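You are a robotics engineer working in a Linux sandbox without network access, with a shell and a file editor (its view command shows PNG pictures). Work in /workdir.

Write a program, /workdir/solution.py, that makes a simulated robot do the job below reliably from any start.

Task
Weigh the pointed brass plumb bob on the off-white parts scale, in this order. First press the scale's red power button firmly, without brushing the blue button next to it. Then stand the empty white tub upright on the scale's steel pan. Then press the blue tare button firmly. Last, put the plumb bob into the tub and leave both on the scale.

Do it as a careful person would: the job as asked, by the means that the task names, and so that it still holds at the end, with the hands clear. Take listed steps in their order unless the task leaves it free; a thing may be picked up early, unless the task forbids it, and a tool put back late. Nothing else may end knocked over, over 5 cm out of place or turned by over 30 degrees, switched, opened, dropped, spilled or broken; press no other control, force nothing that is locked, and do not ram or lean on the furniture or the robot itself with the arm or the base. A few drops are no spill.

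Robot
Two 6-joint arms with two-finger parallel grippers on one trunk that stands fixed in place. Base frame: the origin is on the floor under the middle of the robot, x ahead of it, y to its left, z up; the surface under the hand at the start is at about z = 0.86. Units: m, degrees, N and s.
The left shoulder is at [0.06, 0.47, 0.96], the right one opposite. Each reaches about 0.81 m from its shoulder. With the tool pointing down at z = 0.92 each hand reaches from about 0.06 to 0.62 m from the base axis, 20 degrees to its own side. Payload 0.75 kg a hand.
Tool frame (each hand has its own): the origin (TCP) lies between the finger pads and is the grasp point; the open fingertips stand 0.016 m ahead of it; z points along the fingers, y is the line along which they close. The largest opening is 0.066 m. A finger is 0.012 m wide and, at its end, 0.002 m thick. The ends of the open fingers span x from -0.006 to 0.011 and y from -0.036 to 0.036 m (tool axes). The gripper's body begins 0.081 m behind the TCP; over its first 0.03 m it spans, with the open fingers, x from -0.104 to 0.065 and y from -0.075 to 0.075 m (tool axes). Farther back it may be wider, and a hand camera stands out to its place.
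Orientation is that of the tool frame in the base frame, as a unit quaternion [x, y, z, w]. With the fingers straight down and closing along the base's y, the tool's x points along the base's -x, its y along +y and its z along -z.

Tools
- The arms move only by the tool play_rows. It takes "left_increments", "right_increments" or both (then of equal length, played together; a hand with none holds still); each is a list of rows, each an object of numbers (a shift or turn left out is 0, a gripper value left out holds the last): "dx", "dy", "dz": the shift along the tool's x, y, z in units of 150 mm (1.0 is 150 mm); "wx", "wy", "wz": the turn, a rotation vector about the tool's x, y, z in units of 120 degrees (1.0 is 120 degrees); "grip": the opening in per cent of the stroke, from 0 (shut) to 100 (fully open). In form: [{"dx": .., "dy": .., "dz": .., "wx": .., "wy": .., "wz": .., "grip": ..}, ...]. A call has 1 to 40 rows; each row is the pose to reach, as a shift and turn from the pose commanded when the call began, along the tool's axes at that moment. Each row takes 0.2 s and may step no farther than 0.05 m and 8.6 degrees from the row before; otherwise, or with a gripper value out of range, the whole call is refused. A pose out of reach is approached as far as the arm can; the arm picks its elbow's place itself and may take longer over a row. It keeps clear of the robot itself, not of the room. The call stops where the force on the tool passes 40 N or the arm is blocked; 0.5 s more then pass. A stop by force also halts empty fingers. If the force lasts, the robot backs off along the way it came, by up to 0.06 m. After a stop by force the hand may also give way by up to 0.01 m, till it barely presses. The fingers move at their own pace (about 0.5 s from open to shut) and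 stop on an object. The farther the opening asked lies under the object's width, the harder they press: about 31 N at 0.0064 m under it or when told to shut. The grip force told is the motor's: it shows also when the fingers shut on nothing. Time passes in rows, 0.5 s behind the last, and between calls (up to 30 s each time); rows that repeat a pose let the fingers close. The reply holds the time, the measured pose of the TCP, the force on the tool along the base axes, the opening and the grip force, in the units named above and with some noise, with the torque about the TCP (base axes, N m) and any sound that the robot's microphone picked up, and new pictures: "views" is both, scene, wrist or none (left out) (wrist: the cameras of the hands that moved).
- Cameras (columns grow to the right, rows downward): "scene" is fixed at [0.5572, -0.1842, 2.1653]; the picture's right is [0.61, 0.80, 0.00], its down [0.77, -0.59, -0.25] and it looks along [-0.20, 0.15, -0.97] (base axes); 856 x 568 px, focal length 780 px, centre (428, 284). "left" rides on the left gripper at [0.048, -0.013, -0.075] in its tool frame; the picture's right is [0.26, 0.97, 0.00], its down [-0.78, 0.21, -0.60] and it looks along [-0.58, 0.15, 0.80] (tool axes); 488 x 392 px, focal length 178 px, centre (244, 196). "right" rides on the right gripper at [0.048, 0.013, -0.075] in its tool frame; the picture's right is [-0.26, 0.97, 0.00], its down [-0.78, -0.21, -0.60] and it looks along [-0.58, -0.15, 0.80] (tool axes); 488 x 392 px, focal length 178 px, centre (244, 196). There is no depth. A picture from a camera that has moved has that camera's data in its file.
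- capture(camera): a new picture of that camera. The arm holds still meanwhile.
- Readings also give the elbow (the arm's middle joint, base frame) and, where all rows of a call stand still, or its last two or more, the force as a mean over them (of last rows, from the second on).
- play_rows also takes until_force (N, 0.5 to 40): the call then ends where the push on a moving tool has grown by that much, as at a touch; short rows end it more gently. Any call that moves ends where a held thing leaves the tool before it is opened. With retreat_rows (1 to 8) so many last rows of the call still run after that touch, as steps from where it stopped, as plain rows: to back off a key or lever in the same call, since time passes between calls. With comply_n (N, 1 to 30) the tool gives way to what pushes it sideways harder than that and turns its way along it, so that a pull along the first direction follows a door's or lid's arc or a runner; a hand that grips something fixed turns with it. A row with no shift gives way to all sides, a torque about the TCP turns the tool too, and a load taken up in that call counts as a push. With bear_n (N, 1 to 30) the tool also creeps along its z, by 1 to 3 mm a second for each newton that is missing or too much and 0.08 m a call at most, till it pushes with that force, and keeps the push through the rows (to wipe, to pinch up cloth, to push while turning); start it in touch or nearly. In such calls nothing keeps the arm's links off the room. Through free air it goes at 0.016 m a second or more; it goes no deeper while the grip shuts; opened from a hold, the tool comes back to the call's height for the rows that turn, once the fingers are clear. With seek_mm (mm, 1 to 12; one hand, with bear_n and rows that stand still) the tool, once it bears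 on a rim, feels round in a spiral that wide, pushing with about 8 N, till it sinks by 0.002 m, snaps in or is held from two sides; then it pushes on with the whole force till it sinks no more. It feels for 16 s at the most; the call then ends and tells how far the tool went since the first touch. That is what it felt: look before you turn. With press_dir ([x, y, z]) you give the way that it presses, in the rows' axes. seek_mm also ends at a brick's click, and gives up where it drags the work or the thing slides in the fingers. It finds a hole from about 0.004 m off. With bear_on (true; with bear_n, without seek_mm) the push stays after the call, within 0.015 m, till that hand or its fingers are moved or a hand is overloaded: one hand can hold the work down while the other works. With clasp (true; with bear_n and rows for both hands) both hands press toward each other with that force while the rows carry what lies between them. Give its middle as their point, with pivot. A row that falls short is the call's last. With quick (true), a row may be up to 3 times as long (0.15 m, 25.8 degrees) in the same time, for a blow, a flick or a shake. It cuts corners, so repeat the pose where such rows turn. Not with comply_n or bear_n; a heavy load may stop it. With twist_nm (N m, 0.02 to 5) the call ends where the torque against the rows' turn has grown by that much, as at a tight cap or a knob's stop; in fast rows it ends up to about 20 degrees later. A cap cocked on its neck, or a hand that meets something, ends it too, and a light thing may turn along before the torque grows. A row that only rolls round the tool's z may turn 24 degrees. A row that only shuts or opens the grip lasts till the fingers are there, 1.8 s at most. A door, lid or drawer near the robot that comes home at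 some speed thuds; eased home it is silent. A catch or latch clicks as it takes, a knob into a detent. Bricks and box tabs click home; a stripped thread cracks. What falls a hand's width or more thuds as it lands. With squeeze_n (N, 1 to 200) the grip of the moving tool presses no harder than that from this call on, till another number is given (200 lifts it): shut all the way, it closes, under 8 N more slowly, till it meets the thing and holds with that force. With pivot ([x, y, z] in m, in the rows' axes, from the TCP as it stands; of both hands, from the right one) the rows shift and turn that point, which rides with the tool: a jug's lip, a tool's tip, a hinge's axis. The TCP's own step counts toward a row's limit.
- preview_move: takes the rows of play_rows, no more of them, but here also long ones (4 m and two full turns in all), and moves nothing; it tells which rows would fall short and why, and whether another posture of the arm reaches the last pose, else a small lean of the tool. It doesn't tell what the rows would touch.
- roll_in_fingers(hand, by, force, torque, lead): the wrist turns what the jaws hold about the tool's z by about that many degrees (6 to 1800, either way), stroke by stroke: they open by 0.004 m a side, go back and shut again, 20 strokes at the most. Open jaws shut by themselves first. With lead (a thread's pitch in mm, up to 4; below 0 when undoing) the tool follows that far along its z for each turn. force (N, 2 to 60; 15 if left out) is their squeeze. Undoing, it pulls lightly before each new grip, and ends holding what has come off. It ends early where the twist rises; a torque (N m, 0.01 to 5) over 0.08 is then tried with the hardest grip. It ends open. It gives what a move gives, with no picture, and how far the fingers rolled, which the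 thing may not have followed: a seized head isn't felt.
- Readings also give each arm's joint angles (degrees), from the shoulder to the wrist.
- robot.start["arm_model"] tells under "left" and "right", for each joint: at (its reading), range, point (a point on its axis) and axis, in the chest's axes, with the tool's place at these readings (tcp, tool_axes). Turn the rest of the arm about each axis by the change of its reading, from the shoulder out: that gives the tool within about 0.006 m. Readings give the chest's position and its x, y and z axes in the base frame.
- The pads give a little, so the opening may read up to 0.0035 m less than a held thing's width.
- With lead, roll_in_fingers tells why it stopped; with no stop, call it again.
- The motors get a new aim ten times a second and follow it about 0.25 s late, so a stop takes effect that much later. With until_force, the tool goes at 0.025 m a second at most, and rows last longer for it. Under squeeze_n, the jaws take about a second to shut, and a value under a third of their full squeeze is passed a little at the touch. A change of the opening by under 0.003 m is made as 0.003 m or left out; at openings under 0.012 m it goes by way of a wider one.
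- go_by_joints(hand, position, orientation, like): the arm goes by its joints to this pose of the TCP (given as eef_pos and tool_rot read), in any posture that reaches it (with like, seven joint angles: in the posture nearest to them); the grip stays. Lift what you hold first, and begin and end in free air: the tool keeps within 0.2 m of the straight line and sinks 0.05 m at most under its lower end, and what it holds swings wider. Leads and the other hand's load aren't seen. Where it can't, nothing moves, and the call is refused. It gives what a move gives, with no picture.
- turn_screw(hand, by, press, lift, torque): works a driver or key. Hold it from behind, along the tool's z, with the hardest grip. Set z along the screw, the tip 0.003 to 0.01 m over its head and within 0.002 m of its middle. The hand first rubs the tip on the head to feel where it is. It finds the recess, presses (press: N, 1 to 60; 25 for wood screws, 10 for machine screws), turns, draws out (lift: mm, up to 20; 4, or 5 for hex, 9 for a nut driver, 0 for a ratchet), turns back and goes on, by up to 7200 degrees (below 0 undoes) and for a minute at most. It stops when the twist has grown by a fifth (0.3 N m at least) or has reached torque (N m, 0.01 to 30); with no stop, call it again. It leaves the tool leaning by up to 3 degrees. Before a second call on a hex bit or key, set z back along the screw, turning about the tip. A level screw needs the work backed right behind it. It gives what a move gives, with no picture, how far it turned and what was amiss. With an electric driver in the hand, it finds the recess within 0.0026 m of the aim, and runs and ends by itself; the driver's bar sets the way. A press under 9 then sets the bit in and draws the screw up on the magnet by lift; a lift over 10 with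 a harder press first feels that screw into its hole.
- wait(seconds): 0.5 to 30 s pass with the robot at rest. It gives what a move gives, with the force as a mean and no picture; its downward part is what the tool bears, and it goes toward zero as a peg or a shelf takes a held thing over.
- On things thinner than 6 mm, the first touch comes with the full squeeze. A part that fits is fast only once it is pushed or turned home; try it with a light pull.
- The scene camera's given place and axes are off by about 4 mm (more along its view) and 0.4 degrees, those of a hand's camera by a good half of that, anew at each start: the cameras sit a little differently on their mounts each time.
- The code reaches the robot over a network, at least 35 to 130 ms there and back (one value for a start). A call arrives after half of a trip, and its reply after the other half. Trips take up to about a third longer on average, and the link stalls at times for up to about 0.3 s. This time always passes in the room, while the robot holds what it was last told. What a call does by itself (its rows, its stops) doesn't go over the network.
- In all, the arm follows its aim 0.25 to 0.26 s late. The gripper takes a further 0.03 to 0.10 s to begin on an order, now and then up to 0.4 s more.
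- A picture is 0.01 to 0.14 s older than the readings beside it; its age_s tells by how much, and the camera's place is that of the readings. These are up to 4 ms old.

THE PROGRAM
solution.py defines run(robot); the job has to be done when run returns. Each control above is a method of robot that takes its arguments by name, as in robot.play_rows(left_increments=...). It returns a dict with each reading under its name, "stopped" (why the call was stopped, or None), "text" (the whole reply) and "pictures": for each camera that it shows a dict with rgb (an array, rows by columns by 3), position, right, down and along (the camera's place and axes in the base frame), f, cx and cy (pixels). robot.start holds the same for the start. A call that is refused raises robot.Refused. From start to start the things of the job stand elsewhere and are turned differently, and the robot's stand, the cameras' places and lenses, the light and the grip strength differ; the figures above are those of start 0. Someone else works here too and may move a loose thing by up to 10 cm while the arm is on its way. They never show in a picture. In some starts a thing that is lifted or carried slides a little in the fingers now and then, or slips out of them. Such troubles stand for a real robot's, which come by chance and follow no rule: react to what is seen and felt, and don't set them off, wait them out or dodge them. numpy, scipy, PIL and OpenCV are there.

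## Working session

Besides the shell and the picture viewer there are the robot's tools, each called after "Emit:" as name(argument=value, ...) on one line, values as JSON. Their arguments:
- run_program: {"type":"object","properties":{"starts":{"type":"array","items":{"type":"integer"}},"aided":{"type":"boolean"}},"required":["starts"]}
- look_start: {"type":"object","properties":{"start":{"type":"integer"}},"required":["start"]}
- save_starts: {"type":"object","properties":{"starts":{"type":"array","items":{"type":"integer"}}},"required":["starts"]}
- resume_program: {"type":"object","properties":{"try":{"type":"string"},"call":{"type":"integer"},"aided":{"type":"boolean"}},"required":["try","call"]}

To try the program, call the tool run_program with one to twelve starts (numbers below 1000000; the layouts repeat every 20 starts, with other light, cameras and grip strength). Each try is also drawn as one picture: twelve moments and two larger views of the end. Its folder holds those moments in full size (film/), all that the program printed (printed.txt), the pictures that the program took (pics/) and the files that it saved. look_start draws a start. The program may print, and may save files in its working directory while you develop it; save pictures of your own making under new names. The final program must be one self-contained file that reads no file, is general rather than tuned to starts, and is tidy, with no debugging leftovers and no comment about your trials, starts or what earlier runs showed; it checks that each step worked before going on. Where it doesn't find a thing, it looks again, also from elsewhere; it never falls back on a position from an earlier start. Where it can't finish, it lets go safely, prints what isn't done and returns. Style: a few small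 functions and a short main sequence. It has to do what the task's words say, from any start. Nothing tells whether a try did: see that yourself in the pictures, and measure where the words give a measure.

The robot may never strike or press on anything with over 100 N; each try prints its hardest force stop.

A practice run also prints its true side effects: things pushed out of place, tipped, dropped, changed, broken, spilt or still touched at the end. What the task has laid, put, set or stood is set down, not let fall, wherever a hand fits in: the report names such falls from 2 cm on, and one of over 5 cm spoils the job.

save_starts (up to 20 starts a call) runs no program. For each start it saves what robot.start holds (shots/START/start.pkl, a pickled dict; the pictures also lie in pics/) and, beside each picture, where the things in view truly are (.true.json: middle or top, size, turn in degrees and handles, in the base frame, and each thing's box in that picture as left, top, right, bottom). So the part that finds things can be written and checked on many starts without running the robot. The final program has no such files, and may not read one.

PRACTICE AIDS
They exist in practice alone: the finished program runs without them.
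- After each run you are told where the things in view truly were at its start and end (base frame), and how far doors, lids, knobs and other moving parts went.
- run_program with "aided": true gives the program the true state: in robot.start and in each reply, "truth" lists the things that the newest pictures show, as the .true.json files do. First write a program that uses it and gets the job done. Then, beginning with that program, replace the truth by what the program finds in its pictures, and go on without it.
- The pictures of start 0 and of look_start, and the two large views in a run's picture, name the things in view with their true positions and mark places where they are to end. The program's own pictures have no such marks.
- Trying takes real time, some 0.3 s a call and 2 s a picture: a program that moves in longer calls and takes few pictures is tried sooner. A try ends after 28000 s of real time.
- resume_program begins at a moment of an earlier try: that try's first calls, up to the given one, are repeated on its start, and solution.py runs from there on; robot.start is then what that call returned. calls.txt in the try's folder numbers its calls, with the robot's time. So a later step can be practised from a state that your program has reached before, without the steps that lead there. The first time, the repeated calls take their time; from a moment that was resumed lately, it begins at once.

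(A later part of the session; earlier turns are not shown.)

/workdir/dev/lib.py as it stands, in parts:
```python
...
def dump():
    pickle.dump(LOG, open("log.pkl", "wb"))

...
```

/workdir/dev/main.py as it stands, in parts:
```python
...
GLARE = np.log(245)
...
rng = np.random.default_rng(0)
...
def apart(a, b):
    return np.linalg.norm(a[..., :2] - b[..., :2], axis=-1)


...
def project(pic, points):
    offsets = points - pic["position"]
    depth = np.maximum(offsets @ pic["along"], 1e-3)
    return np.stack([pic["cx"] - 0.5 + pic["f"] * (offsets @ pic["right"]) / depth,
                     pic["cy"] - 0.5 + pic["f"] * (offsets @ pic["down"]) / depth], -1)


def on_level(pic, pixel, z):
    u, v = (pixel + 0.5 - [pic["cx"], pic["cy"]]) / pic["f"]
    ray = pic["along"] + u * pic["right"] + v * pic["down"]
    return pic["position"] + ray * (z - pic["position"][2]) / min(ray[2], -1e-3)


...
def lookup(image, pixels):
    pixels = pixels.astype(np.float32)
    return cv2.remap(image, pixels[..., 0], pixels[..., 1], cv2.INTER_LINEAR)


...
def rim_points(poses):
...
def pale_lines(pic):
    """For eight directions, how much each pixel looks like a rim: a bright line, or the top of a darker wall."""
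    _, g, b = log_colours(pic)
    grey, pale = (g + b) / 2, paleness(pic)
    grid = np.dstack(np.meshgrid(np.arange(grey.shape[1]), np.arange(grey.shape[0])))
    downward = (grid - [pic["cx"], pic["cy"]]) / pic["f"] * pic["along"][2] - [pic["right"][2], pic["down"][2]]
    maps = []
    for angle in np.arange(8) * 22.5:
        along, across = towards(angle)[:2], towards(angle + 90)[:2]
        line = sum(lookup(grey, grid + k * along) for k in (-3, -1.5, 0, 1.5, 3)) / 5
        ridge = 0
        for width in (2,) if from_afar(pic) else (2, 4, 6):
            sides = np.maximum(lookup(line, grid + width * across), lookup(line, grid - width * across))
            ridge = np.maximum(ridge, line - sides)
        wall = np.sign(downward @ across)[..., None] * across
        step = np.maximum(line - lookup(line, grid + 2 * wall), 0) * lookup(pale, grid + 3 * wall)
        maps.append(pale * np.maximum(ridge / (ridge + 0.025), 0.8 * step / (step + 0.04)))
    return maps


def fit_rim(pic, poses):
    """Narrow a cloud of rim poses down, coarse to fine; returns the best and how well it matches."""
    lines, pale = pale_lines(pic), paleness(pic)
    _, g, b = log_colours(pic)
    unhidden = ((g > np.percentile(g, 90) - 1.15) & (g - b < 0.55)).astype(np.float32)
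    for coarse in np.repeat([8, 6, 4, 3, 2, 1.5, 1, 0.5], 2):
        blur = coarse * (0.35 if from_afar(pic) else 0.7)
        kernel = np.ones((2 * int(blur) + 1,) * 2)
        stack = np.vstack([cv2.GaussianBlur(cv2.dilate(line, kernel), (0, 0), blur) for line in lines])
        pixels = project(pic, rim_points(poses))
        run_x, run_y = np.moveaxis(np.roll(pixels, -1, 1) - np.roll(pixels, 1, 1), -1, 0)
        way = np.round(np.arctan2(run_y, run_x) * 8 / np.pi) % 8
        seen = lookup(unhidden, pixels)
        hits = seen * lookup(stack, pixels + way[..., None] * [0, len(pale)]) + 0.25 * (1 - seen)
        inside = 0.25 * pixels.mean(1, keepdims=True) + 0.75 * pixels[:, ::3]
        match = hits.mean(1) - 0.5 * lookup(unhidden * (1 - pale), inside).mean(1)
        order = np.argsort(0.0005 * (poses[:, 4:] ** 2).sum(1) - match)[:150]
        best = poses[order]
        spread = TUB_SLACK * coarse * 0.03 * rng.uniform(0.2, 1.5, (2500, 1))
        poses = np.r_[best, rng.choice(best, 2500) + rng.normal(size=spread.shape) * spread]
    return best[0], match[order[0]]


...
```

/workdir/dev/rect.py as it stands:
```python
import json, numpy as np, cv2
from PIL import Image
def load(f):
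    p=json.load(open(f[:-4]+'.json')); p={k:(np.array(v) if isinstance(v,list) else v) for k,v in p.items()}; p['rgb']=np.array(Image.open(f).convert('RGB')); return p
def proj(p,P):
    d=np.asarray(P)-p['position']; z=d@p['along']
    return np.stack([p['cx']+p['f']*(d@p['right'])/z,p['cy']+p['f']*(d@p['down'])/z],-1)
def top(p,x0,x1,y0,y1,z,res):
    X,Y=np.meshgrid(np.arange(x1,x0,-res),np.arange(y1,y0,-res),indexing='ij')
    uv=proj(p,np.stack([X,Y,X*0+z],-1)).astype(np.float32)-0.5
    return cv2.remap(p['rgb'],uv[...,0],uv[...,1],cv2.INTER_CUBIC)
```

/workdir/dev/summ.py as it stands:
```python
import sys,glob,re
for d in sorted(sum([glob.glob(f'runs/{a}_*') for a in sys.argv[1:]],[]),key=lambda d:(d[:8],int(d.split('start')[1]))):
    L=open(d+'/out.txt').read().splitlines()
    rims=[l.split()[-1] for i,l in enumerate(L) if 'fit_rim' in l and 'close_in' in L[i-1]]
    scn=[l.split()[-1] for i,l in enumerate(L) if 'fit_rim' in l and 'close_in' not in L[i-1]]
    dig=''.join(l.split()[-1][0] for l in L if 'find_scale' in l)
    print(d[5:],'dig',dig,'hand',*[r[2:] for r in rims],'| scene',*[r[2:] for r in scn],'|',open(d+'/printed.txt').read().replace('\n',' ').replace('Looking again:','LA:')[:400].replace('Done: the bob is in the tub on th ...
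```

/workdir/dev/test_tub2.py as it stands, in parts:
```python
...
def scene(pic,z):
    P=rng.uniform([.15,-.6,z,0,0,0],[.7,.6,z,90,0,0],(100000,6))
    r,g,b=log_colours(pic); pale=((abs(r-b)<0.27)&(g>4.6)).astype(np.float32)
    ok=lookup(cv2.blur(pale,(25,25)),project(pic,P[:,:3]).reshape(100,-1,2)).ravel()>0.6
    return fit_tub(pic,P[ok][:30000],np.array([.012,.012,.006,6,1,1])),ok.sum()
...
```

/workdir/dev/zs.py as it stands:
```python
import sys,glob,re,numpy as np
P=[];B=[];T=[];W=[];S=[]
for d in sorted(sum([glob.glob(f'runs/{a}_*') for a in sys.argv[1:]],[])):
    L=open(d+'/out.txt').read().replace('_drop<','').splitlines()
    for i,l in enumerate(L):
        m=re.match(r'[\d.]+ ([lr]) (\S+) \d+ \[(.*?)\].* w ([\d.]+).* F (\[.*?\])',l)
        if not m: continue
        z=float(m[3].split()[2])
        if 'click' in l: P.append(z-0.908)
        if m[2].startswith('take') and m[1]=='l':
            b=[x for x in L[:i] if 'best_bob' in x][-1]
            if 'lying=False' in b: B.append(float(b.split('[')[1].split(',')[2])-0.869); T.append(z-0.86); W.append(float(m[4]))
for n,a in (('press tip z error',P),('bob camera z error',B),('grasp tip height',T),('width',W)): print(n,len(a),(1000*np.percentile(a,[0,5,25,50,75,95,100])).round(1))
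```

Emit:
run_program(starts=[205,211,229,236,237,220])

```text
start 205: the program ran to its end; ended at 139 s after 91 calls; force stops 0; side effects: none; picture: runs/018_start205/film.png
truly, at the start (base frame, m): scale power button middle [0.3, 0.015, 0.908], slid to -0.0 (shut 0.0, open 0.003); weighing tub middle [0.357, -0.314, 0.89], turned -90.0 degrees; scale top [0.435, 0.05, 0.924], turned -90.0 degrees; scale tare button middle [0.3, -0.028, 0.908], slid to -0.0 (shut 0.0, open 0.003); plumb bob middle [0.342, 0.256, 0.885], turned 106.0 degrees; scale pan middle [0.435, 0.05, 0.921], slid to -0.0 (shut -0.002, open 0.01); parts scale middle [0.4, 0.05, 0.882], turned -90.0 degrees; pine offcut middle [0.62, -0.17, 0.879], turned -88.0 degrees; subfloor sample middle [0.62, -0.28, 0.879], turned -90.0 degrees
truly, at the end (base frame, m): scale power button middle [0.3, 0.015, 0.908], slid to -0.0 (shut 0.0, open 0.003); weighing tub middle [0.44, 0.049, 0.953], turned -93.0 degrees; scale top [0.435, 0.05, 0.924], turned -90.0 degrees; scale tare button middle [0.3, -0.028, 0.908], slid to -0.0 (shut 0.0, open 0.003); plumb bob middle [0.44, 0.051, 0.952], turned 9.0 degrees; tags bin middle [0.61, -0.63, 0.88], turned 0.0 degrees
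truly, parts that move: scale power button slides from 0 (shut) to 3 (open) mm: -0 at the start, -0 to 3 on the way, -0 at the end; scale tare button slides from 0 (shut) to 3 (open) mm: -0 at the start, -0 to 3 on the way, -0 at the end; scale pan slides from -2 (shut) to 10 (open) mm: -0 at the start, -0 to 1.9 on the way, 0.4 at the end
Done: the bob is in the tub on the tared scale.

start 211: the program ran to its end; ended at 138 s after 90 calls; force stops 0; side effects: none; picture: runs/018_start211/film.png
truly, at the start (base frame, m): scale power button middle [0.25, 0.015, 0.908], slid to -0.0 (shut 0.0, open 0.003); weighing tub middle [0.283, -0.289, 0.89], turned -164.0 degrees; scale top [0.385, 0.05, 0.924], turned -90.0 degrees; scale tare button middle [0.25, -0.028, 0.908], slid to -0.0 (shut 0.0, open 0.003); plumb bob middle [0.301, 0.257, 0.885], turned 148.0 degrees; scale pan middle [0.385, 0.05, 0.921], slid to -0.0 (shut -0.002, open 0.01); parts scale middle [0.35, 0.05, 0.882], turned -90.0 degrees; pine offcut middle [0.57, -0.17, 0.879], turned -88.0 degrees; subfloor sample middle [0.57, -0.28, 0.879], turned -90.0 degrees; filled panel middle [0.615, 0.06, 0.869], turned -90.0 degrees; brass bar pull middle [0.58, -0.412, 0.869], turned 0.0 degrees
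truly, at the end (base frame, m): scale power button middle [0.25, 0.015, 0.908], slid to -0.0 (shut 0.0, open 0.003); weighing tub middle [0.389, 0.047, 0.953], turned 179.0 degrees; scale top [0.385, 0.05, 0.924], turned -90.0 degrees; scale tare button middle [0.25, -0.028, 0.908], slid to -0.0 (shut 0.0, open 0.003); plumb bob middle [0.387, 0.046, 0.952], turned 58.0 degrees; tags bin middle [0.56, -0.63, 0.88], turned 0.0 degrees; index card middle [0.53, -0.8, 0.861], turned -90.0 degrees; hanging cleat middle [0.55, 0.81, 0.88], turned -90.0 degrees; brass bar pull middle [0.58, -0.504, 0.869], turned -1.0 degrees; brass bar pull middle [0.58, -0.458, 0.869], turned 0.0 degrees; pulls bin middle [0.58, -0.46, 0.887], turned 0.0 degrees; marked drawer front middle [0.55, 0.43, 0.869], turned -88.0 degrees
truly, parts that move: scale power button slides from 0 (shut) to 3 (open) mm: -0 at the start, -0 to 3 on the way, -0 at the end; scale tare button slides from 0 (shut) to 3 (open) mm: -0 at the start, -0 to 3 on the way, -0 at the end; scale pan slides from -2 (shut) to 10 (open) mm: -0 at the start, -0 to 1.8 on the way, 0.4 at the end
Done: the bob is in the tub on the tared scale.

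start 229: the program ran to its end; ended at 153 s after 108 calls; force stops 0; side effects: none; picture: runs/018_start229/film.png
truly, at the start (base frame, m): scale power button middle [0.4, -0.035, 0.908], slid to -0.0 (shut 0.0, open 0.003); weighing tub middle [0.414, -0.352, 0.89], turned -4.0 degrees; scale top [0.535, 0.0, 0.924], turned -90.0 degrees; scale tare button middle [0.4, -0.078, 0.908], slid to -0.0 (shut 0.0, open 0.003); plumb bob middle [0.556, 0.283, 0.885], turned -159.0 degrees; parts scale middle [0.5, 0.0, 0.882], turned -90.0 degrees; scale pan middle [0.535, 0.0, 0.921], slid to -0.0 (shut -0.002, open 0.01); pine offcut middle [0.72, -0.22, 0.879], turned -88.0 degrees
truly, at the end (base frame, m): scale power button middle [0.4, -0.034, 0.908], slid to -0.0 (shut 0.0, open 0.003); weighing tub middle [0.527, -0.002, 0.953], turned 28.0 degrees; scale top [0.535, 0.001, 0.924], turned -90.0 degrees; scale tare button middle [0.4, -0.077, 0.908], slid to -0.0 (shut 0.0, open 0.003); plumb bob middle [0.524, -0.006, 0.952], turned 140.0 degrees
truly, parts that move: scale power button slides from 0 (shut) to 3 (open) mm: -0 at the start, -0 to 3 on the way, -0 at the end; scale tare button slides from 0 (shut) to 3 (open) mm: -0 at the start, -0 to 3 on the way, -0 at the end; scale pan slides from -2 (shut) to 10 (open) mm: -0 at the start, -0 to 2 on the way, 0.4 at the end; right cleat screw slides from 0 (shut) to 20 (open) mm: 0 at the start, 0 to 0 on the way, 0 at the end; pack d release button turns from 0 (shut) to 12 (open) degrees: -0 at the start, -0 to -0 on the way, -0 at the end; green screw gun bit turns from 0 (shut) to 360 (open) degrees: -0 at the start, -0 to -0 on the way, -0 at the end; green screw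 gun trigger slides from 0 (shut) to 9 (open) mm: -0 at the start, -0 to -0 on the way, -0 at the end
Looking again: the tub is not where it was seen
Done: the bob is in the tub on the tared scale.

start 236: the program ran to its end; ended at 340 s after 215 calls; force stops 0; side effects: none; picture: runs/018_start236/film.png
truly, at the start (base frame, m): scale power button middle [0.25, 0.115, 0.908], slid to -0.0 (shut 0.0, open 0.003); weighing tub middle [0.36, -0.143, 0.89], turned -16.0 degrees; scale top [0.385, 0.15, 0.924], turned -90.0 degrees; scale tare button middle [0.25, 0.072, 0.908], slid to -0.0 (shut 0.0, open 0.003); plumb bob middle [0.239, 0.314, 0.885], turned 93.0 degrees; scale pan middle [0.385, 0.15, 0.921], slid to -0.0 (shut -0.002, open 0.01); parts scale middle [0.35, 0.15, 0.882], turned -90.0 degrees; pine offcut middle [0.57, -0.07, 0.879], turned -88.0 degrees; subfloor sample middle [0.57, -0.18, 0.879], turned -90.0 degrees; filled panel middle [0.615, 0.16, 0.869], turned -90.0 degrees
truly, at the end (base frame, m): scale power button middle [0.25, 0.116, 0.908], slid to -0.0 (shut 0.0, open 0.003); weighing tub middle [0.391, 0.158, 0.953], turned -69.0 degrees; scale top [0.385, 0.151, 0.924], turned -90.0 degrees; scale tare button middle [0.25, 0.073, 0.908], slid to -0.0 (shut 0.0, open 0.003); plumb bob middle [0.403, 0.161, 0.952], turned 21.0 degrees; index card middle [0.53, -0.7, 0.861], turned -90.0 degrees; marked drawer front middle [0.55, 0.53, 0.869], turned -88.0 degrees; tags bin middle [0.56, -0.53, 0.88], turned 0.0 degrees
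truly, parts that move: scale power button slides from 0 (shut) to 3 (open) mm: -0 at the start, -0 to 3 on the way, -0 at the end; scale tare button slides from 0 (shut) to 3 (open) mm: -0 at the start, -0 to 3 on the way, -0 at the end; scale pan slides from -2 (shut) to 10 (open) mm: -0 at the start, -0 to 1.8 on the way, 0.4 at the end
Looking again: the tub is not where it was seen
Looking again: the tub is not where it was seen
Looking again: the bob is not where it was seen
Looking again: the tub is not where it was seen
Done: the bob is in the tub on the tared scale.

start 237: the program ran to its end; ended at 154 s after 105 calls; force stops 0; side effects: none; picture: runs/018_start237/film.png
truly, at the start (base frame, m): scale power button middle [0.25, 0.015, 0.908], slid to -0.0 (shut 0.0, open 0.003); weighing tub middle [0.36, -0.172, 0.89], turned -141.0 degrees; scale top [0.385, 0.05, 0.924], turned -90.0 degrees; scale tare button middle [0.25, -0.028, 0.908], slid to -0.0 (shut 0.0, open 0.003); plumb bob middle [0.304, 0.197, 0.885], turned -56.0 degrees; scale pan middle [0.385, 0.05, 0.921], slid to -0.0 (shut -0.002, open 0.01); parts scale middle [0.35, 0.05, 0.882], turned -90.0 degrees; pine offcut middle [0.57, -0.17, 0.879], turned -88.0 degrees; subfloor sample middle [0.57, -0.28, 0.879], turned -90.0 degrees; filled panel middle [0.615, 0.06, 0.869], turned -90.0 degrees; brass bar pull middle [0.58, -0.412, 0.869], turned 0.0 degrees
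truly, at the end (base frame, m): scale power button middle [0.25, 0.015, 0.908], slid to -0.0 (shut 0.0, open 0.003); weighing tub middle [0.386, 0.048, 0.953], turned -179.0 degrees; scale top [0.385, 0.05, 0.924], turned -90.0 degrees; scale tare button middle [0.25, -0.028, 0.908], slid to -0.0 (shut 0.0, open 0.003); plumb bob middle [0.383, 0.045, 0.952], turned -74.0 degrees; tags bin middle [0.56, -0.63, 0.88], turned 0.0 degrees; index card middle [0.53, -0.8, 0.861], turned -90.0 degrees; brass bar pull middle [0.58, -0.504, 0.869], turned -1.0 degrees; brass bar pull middle [0.58, -0.458, 0.869], turned 0.0 degrees; pulls bin middle [0.58, -0.46, 0.887], turned 0.0 degrees; marked drawer front middle [0.55, 0.43, 0.869], turned -88.0 degrees
truly, parts that move: scale power button slides from 0 (shut) to 3 (open) mm: -0 at the start, -0 to 3 on the way, -0 at the end; scale tare button slides from 0 (shut) to 3 (open) mm: -0 at the start, -0 to 3 on the way, -0 at the end; scale pan slides from -2 (shut) to 10 (open) mm: -0 at the start, -0 to 1.3 on the way, 0.4 at the end
Looking again: the tub is not where it was seen
Done: the bob is in the tub on the tared scale.

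start 220: the program ran to its end; ended at 144 s after 99 calls; force stops 0; side effects: none; picture: runs/018_start220/film.png
truly, at the start (base frame, m): scale power button middle [0.3, 0.015, 0.908], slid to -0.0 (shut 0.0, open 0.003); weighing tub middle [0.404, -0.182, 0.89], turned -68.0 degrees; scale top [0.435, 0.05, 0.924], turned -90.0 degrees; scale tare button middle [0.3, -0.028, 0.908], slid to -0.0 (shut 0.0, open 0.003); plumb bob middle [0.359, 0.209, 0.885], turned -180.0 degrees; scale pan middle [0.435, 0.05, 0.921], slid to -0.0 (shut -0.002, open 0.01); parts scale middle [0.4, 0.05, 0.882], turned -90.0 degrees; pine offcut middle [0.62, -0.17, 0.879], turned -88.0 degrees
truly, at the end (base frame, m): scale power button middle [0.3, 0.016, 0.908], slid to -0.0 (shut 0.0, open 0.003); weighing tub middle [0.429, 0.051, 0.953], turned -90.0 degrees; scale top [0.435, 0.05, 0.924], turned -90.0 degrees; scale tare button middle [0.3, -0.027, 0.908], slid to -0.0 (shut 0.0, open 0.003); plumb bob middle [0.438, 0.054, 0.952], turned 139.0 degrees; tags bin middle [0.61, -0.63, 0.88], turned 0.0 degrees
truly, parts that move: scale power button slides from 0 (shut) to 3 (open) mm: -0 at the start, -0 to 3 on the way, -0 at the end; scale tare button slides from 0 (shut) to 3 (open) mm: -0 at the start, -0 to 3 on the way, -0 at the end; scale pan slides from -2 (shut) to 10 (open) mm: -0 at the start, -0 to 1.6 on the way, 0.4 at the end
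Done: the bob is in the tub on the tared scale.
```

```bash
cd /workdir && python3 dev/summ.py 018; python3 dev/zs.py 018; grep "fit_rim\|best_bob\|take<\|release<" runs/018_start236/out.txt | cut -c1-110 | awk '!/ 0\.[234][0-9]$/ || 1' | grep -v "0\.[23][0-9]$" | head -50; ls runs/018_start236/pics/*left.png | xargs -n1 basename | tr '\n' ' '
```

```text
018_start205 dig 01213 hand 77 75 64 49 60 | scene 44 72 79 45 79 45 81 46 | DONE 
018_start211 dig 01213 hand 74 66 60 63 59 | scene 32 86 67 47 67 47 69 47 | DONE 
018_start220 dig 01213 hand 84 70 57 51 49 | scene 36 81 82 43 81 43 82 43 | DONE 
018_start229 dig 011213 hand 89 78 42 90 79 68 63 63 | scene 36 83 36 85 77 31 77 31 79 31 | LA: the tub is not where it was seen DONE 
018_start236 dig 0012111113 hand 82 80 68 46 38 35 37 43 41 | scene 29 86 66 37 66 35 66 41 66 35 66 37 66 35 71 41 | LA: the tub is not where it was seen LA: the tub is not where it was seen LA: the bob is not where it was seen LA: the tub is not where it was seen DONE 
018_start237 dig 011213 hand 76 64 57 74 67 67 57 60 | scene 39 82 39 82 86 30 86 29 87 37 | LA: the tub is not where it was seen DONE 
press tip z error 13 [-0.5 -0.4  0.2  1.2  2.4  3.1  3.5]
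bob camera z error 9 [-7.5 -7.1 -4.6 -3.  -0.5  0.4  0.4]
grasp tip height 9 [0.1 0.5 1.5 1.6 1.9 3.7 4.5]
width 9 [27.2 27.6 28.5 28.9 29.3 29.6 29.6]
  fit_rim [ 0.3563 -0.1418  0.9147 74.3311  0.231   0.7458] 0.86
  fit_rim [ 0.3656 -0.1427  0.9223 74.1157 -0.7167 -1.7661] 0.82
  fit_rim [ 0.3647 -0.1429  0.9206 74.5733  0.075  -1.6229] 0.80
  fit_rim [ 0.3634 -0.1423  0.9199 75.2224  0.3537 -2.2224] 0.68
69.4 r take<move_tub<stand_tub 1 [ 0.423  -0.1477  0.9016]  w 0.0019 21.8 F [-11.1, -6.4, 2.0] 
85.1 r release<move_tub<stand_tub 1 [0.4126 0.1088 0.9655]  w 0.0259 0.0 F [7.5, 16.1, 4.6] 
  fit_rim [ 0.3763  0.1538  0.979  22.4186  0.3108 -0.4795] 0.66
  fit_rim [ 0.3765  0.1538  0.979  23.7297  1.2174 -0.044 ] 0.66
  best_bob Bob(pose=array([  0.2349,   0.3147,   0.8682, -12.8665,   6.3637,  -0.27  ]), lying=False)
  best_bob Bob(pose=array([  0.2519,   0.3196,   0.8643, -17.5876,   0.0714,  -3.3194]), lying=False)
  best_bob Bob(pose=array([  0.2456,   0.3176,   0.8666, -20.7017,   1.0936,  -2.5614]), lying=False)
  best_bob Bob(pose=array([ 0.2421,  0.3161,  0.8694, -4.4091,  1.4766, -3.6454]), lying=False)
137.2 l take<move_bob<load_bob 1 [0.2434 0.3155 0.8615]  w 0.0296 21.6 F [-1.5, 2.9, 9.6] 
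  fit_rim [ 0.3919  0.1595  0.9727 22.3603  0.6279 -1.1293] 0.46
163.7 l release<park<park 1 [0.2424 0.3129 0.8615]  w 0.0396 0.0 F [-3.9, -0.1, 3.2] 
  fit_rim [ 0.376   0.1534  0.9801 22.5289  0.6545 -0.3459] 0.66
  fit_rim [ 0.5215 -0.3394  0.9233 -0.8584 -0.3992 -0.1437] 0.41
  best_bob Bob(pose=array([  0.2355,   0.3156,   0.8684, -42.7447,   2.9308,   0.381 ]), lying=False)
  best_bob Bob(pose=array([  0.2534,   0.3197,   0.8656, -39.3838,   0.2571,  -4.7795]), lying=False)
  best_bob Bob(pose=array([  0.2476,   0.318 ,   0.866 , -40.1026,   1.3454,  -2.2317]), lying=False)
  best_bob Bob(pose=array([  0.2432,   0.3166,   0.8694, -39.2711,   1.8639,  -3.3291]), lying=False)
193.7 l take<move_bob<load_bob 1 [0.2444 0.3162 0.8616]  w 0.0289 21.8 F [0.9, 1.9, 5.3] 
218.9 l release<park<park 1 [0.2436 0.3168 0.8617]  w 0.0396 0.1 F [-3.2, 0.8, 1.3] 
  fit_rim [ 0.3763  0.1531  0.9806 23.5343  0.5752 -0.321 ] 0.66
  best_bob Bob(pose=array([  0.2353,   0.3185,   0.8684, -18.4523,   2.6661,  -0.067 ]), lying=False)
  best_bob Bob(pose=array([  0.2537,   0.3233,   0.8647, -22.4532,  -0.0027,  -3.2347]), lying=False)
  best_bob Bob(pose=array([  0.2586,   0.3383,   0.8662, -17.6596,   1.6104,  -2.5326]), lying=False)
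  best_bob Bob(pose=array([  0.2751,   0.3677,   0.8708, -22.251 ,   7.5457, -16.656 ]), lying=False)
  fit_rim [ 0.3769  0.1544  0.9772 23.6433  1.083  -0.0374] 0.66
  best_bob Bob(pose=array([0.2671, 0.3676, 0.8687, 2.1474, 5.1481, 0.5831]), lying=False)
  best_bob Bob(pose=array([ 0.2845,  0.376 ,  0.8628, -1.0735,  1.6441, -3.2635]), lying=False)
  best_bob Bob(pose=array([ 0.278 ,  0.3727,  0.8662,  1.9502,  1.7852, -2.7358]), lying=False)
  best_bob Bob(pose=array([ 0.2765,  0.3701,  0.866 ,  2.6318,  2.7031, -1.8981]), lying=False)
260.0 l take<move_bob<load_bob 1 [0.2777 0.3758 0.8616]  w 0.0289 22.3 F [-0.7, 6.9, 16.0] 
285.9 l release<park<park 1 [0.2784 0.3734 0.8619]  w 0.0389 0.0 F [-3.0, -1.4, 8.8] 
  fit_rim [ 0.3752  0.1507  0.9863 23.7281  0.2884  0.1853] 0.66
  best_bob Bob(pose=array([  0.2685,   0.375 ,   0.8687, -12.7704,   3.7979,   0.006 ]), lying=False)
  best_bob Bob(pose=array([ 0.2845,  0.3842,  0.8636, -8.9585,  0.5811, -3.3853]), lying=False)
  best_bob Bob(pose=array([ 0.2776,  0.3803,  0.8672, -6.9564,  2.3776, -2.8631]), lying=False)
  best_bob Bob(pose=array([  0.2749,   0.3776,   0.8685, -23.1189,   3.0574,  -2.4538]), lying=False)
311.4 l take<move_bob<load_bob 1 [0.2764 0.3771 0.8619]  w 0.0296 21.7 F [0.6, -0.2, 6.3] 
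  fit_rim [ 0.3923  0.1607  0.9722 20.4167 -0.957  -0.8678] 0.43
  fit_rim [ 0.401   0.1619  0.953  21.5179 -1.6355  0.4766] 0.41
330.9 l release<move_bob<load_bob 1 [0.4026 0.1567 0.9269]  w 0.04 0.1 F [-6.5, 5.0, 3.0] 
  fit_rim [ 0.3871  0.1585  0.9806 21.1681  0.2455 -0.0386] 0.71
  fit_rim [ 0.5199 -0.3395  0.9281 89.3454  0.1065  0.7094] 0.41
  best_bob Bob(pose=array([  0.3996,   0.163 ,   0.9319,   3.2809,  17.0892, -10.0834]), lying=False)
000_left.png 098_left.png 101_left.png 103_left.png 114_left.png 116_left.png 136_left.png 138_left.png 140_left.png 152_left.png 171_left.png 173_left.png 175_left.png 185_left.png 187_left.png 189_left.png 198_left.png 218_left.png 220_left.png 222_left.png 231_left.png 233_left.png 
```

```bash
cd /workdir && grep -B2 "fit_rim.* 0\.[34][0-9]$" runs/018_start236/out.txt | grep -A1 "close_in<move_bob" | cut -c1-120 | grep -v '^--'; cat > dev/vis4.py <<'E'
import sys,glob; sys.path.insert(0,'dev')
import numpy as np, cv2
import main as M
from rect import load
np.set_printoptions(precision=4,suppress=True)
ims=[]
for f,e in [('018_start236/pics/114',(.376,.154,23)),('018_start236/pics/116',(.391,.159,23)),('018_start236/pics/231',(.376,.154,23)),('018_start236/pics/233',(.391,.159,23))]:
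    p=load(f'runs/{f}_left.png'); im=cv2.resize(p['rgb'][:250,60:430],None,fx=2,fy=2,interpolation=cv2.INTER_CUBIC)
    q,m=M.fit_rim(p,np.r_[e[:2],.984,e[2],0,0]+M.rng.normal(size=(8000,6))*M.TUB_SLACK); print(q,m)
    for u in M.project(p,M.rim_points(np.array([q])))[0]: cv2.circle(im,tuple(((u+0.5-[60,0])*2).astype(int)),2,(255,0,0),-1)
    ims.append(im)
cv2.imwrite('pics/v.png',np.vstack([np.hstack(ims[:2]),np.hstack(ims[2:])])[...,::-1])
E
python3 dev/vis4.py
```

```text
141.8 l go<close_in<move_bob 8 [0.3747 0.1538 1.0466] err [ 0.2  0.2 10.1] w 0.0296 22.2 F [-13.6, 12.4, -11.2] 
142.5 l go<close_in<move_bob 1 [0.3762 0.1531 1.0397] err [ 1.7 -0.6  3.2] w 0.0296 22.0 F [-9.4, 8.5, -7.0] 
  fit_rim [ 0.3919  0.1595  0.9727 22.3603  0.6279 -1.1293] 0.46
144.1 l go<close_in<move_bob 2 [0.3942 0.1596 1.0197] err [ 1.5 -0.8  4.3] w 0.0296 21.4 F [2.6, -2.9, 5.2] 
  fit_rim [ 0.3873  0.1576  0.9839 23.8746 -4.5795  1.3437] 0.38
198.2 l go<close_in<move_bob 8 [0.373  0.1566 1.0467] err [-1.3  2.9 10.2] w 0.0289 21.9 F [-14.1, 12.8, -11.8] 
199.0 l go<close_in<move_bob 1 [0.3755 0.1529 1.0413] err [ 1.2 -0.8  4.8] w 0.0289 22.3 F [-1.0, 2.9, 1.7] 
  fit_rim [ 0.3895  0.1565  0.9787 18.1391 -1.7962 -0.6858] 0.35
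265.1 l go<close_in<move_bob 11 [0.3778 0.1589 1.0422] err [3.3 5.4 5.7] w 0.0289 22.0 F [-12.4, 12.6, -11.8] 
  fit_rim [ 0.3907  0.1602  0.9724 18.4381 -1.0661 -2.819 ] 0.37
316.1 l go<close_in<move_bob 9 [0.3751 0.1565 1.0456] err [0.2 3.  9.1] w 0.0296 21.7 F [-11.5, 12.1, -11.9] 
  fit_rim [ 0.3923  0.1607  0.9722 20.4167 -0.957  -0.8678] 0.43
317.6 l go<close_in<move_bob 2 [0.3913 0.156  1.023 ] err [-1.7 -4.1  8.2] w 0.0296 21.7 F [2.1, -2.6, 6.0] 
  fit_rim [ 0.401   0.1619  0.953  21.5179 -1.6355  0.4766] 0.41
[ 0.392   0.1595  0.9727 22.3195  0.2808 -0.8507] 0.46305957
[ 0.387   0.1574  0.9843 24.3101 -3.7427  1.206 ] 0.3696356
[ 0.3923  0.1606  0.9722 20.399  -0.7015 -0.8861] 0.4299718
[ 0.3979  0.1575  0.9635 23.0387 -0.8573  2.2085] 0.3967041
```

View /workdir/pics/v.png

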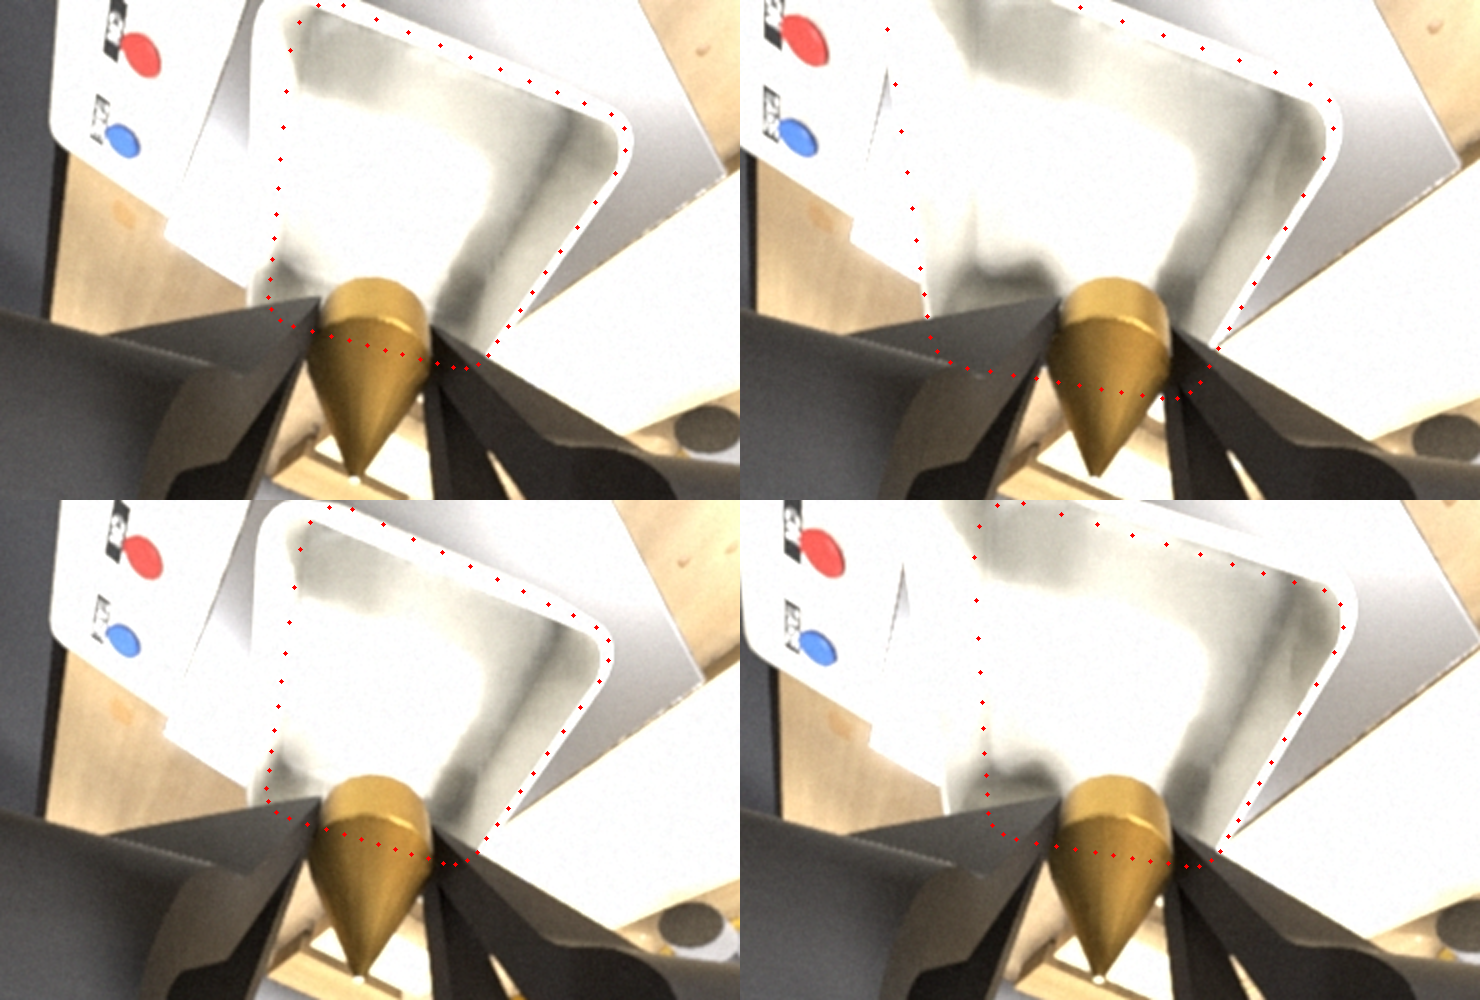

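```bash
cd /workdir && cat > dev/overset.py <<'E'
"""Over-tub pictures, labelled with where the hand should have gone (from where the bob ended in the tub)."""
import sys,glob,re,pickle; sys.path.insert(0,'dev')
import numpy as np, main as M
from rect import load
vec=lambda l:np.array([float(x) for x in re.findall(r'-?\d+\.\d*',l.split('[')[1].split(']')[0])])
S=[]
for d in sorted(sum([glob.glob(f'runs/{a}_*') for a in sys.argv[1:]],[])):
    L=open(d+'/out.txt').read().replace('_drop<','').splitlines()
    if 'Done' not in open(d+'/printed.txt').read() or d.endswith('start48') or 'DROP bob' in open(d+'/printed.txt').read(): continue
    k=max(i for i,l in enumerate(L) if ' l release<' in l)
    rims=[vec(l) for l in L[:k] if 'fit_rim' in l]; used=rims[-1]
    before=[vec(l) for i,l in enumerate(L[:k]) if 'fit_rim' in l and 'close_in' not in L[i-1] and vec(l)[2]>.96][-1]
    sc=load(sorted(glob.glob(d+'/pics/*scene.png'))[-1]); before[:3]=M.on_level(sc,M.project(sc,before[:3]),.984); before[4:]=0
    b=[l for l in L if 'best_bob' in l][-1]
    if 'lying=False' not in b: continue
    bob=M.on_level(sc,M.project(sc,vec(b)[:3]),.936)
    want=used[:2]-(bob-before[:3])[:2]
    for f in sorted(glob.glob(d+'/pics/*left.png'))[1:]:
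        p=load(f)
        if p['position'][2]>1.08 and M.apart(p['position'],before)<.12 and p['rgb'][190:215,235:255,0].mean()-p['rgb'][190:215,235:255,2].mean()>25: S.append((f[5:-9].replace('/pics',''),p,before,want))
print(len(S),len({s[0][:-4] for s in S})); pickle.dump(S,open('dev/overset.pkl','wb'))
E
python3 dev/overset.py 013 014 015 017 018
cat > dev/overeval.py <<'E'
import sys,pickle,inspect; sys.path.insert(0,'dev')
import numpy as np, cv2, main as M
from multiprocessing import Pool
cv2.setNumThreads(1)
S=pickle.load(open('dev/overset.pkl','rb'))
def one(s):
    n,p,e,w=s; q,m=M.fit_rim(p,e+M.rng.normal(size=(8000,6))*M.TUB_SLACK); return n,*(1000*(q[:2]-w)),1000*(q[2]-.984),m
F,PL=inspect.getsource(M.fit_rim),inspect.getsource(M.pale_lines)
for v in sys.argv[1:]:
    o=dict(z=0,sat=0,gen=0); o.update(eval(f'dict({v})')); f,pl=F,PL
    if o['z']: f=f.replace("- match)[:150]",f"+ {o['z']} * ((poses[:, 2] - 0.984) / 0.01) ** 2 - match)[:150]")
    if o['sat']: f=f.replace("    for coarse in","    unhidden *= cv2.erode(g, np.ones((9, 9))) < GLARE\n    for coarse in")
    if o['gen']: pl=pl.replace("        maps.append(",f"        back = np.maximum(line - lookup(line, grid - 3 * wall), 0)\n        ridge = np.maximum(ridge, np.minimum(back, 0.025 * {o['gen']} / (1 - {o['gen']})))\n        maps.append(")
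    exec(f,M.__dict__); exec(pl,M.__dict__)
    with Pool(2) as P: R=P.map(one,S)
    A=np.array([r[1:] for r in R]); e=np.hypot(A[:,0]-np.median(A[:,0]),A[:,1]-np.median(A[:,1]))
    print(v or 'main','bias',np.median(A[:,:3],0).round(1),'err',np.percentile(e,[50,75,90,100]).round(1),'z',np.percentile(A[:,2],[0,10,90,100]).round(0),'score',np.percentile(A[:,3],[0,10,50]).round(2),[f'{R[i][0][4:]} {e[i]:.0f}' for i in np.argsort(-e)[:4]],flush=True)
E
python3 dev/overeval.py "" z=0.05 z=0.1 z=0.05,sat=1 z=0.05,gen=0.5 gen=0.5
```

```text
65 28
main bias [ 1.1 -0.2 -2. ] err [ 4.9  8.5 12.  41.8] z [-21.  -8.   3.   5.] score [0.27 0.47 0.58] ['start218/061 42', 'start236/233 19', 'start236/231 16', 'start236/114 15']
z=0.05 bias [ 0.6 -0.1 -0.8] err [ 4.9  8.4 11.1 38. ] z [-8. -5.  3.  5.] score [0.26 0.45 0.58] ['start218/061 38', 'start214/095 14', 'start236/198 12', 'start214/092 12']
z=0.1 bias [ 0.6 -0.  -0.7] err [ 5.2  8.4 11.  37.2] z [-7. -5.  3.  4.] score [0.26 0.44 0.58] ['start218/061 37', 'start214/095 14', 'start236/152 12', 'start236/198 12']
z=0.05,sat=1 bias [ 0.7 -0.5 -1.1] err [ 5.2  8.5 11.3 38.2] z [-8. -5.  4.  5.] score [0.26 0.45 0.59] ['start218/061 38', 'start236/231 14', 'start214/095 13', 'start236/114 13']
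z=0.05,gen=0.5 bias [ 0.7 -0.1 -0.7] err [ 5.2  8.4 10.5 27. ] z [-8. -5.  3.  5.] score [0.34 0.49 0.59] ['start218/061 27', 'start214/095 14', 'start204/089 12', 'start214/092 12']
gen=0.5 bias [ 3.1 -0.5 -3.2] err [ 6.2 10.5 13.7 34.5] z [-28. -20.   1.   4.] score [0.35 0.49 0.59] ['start218/061 34', 'start217/156 18', 'start214/092 17', 'start236/116 16']
```

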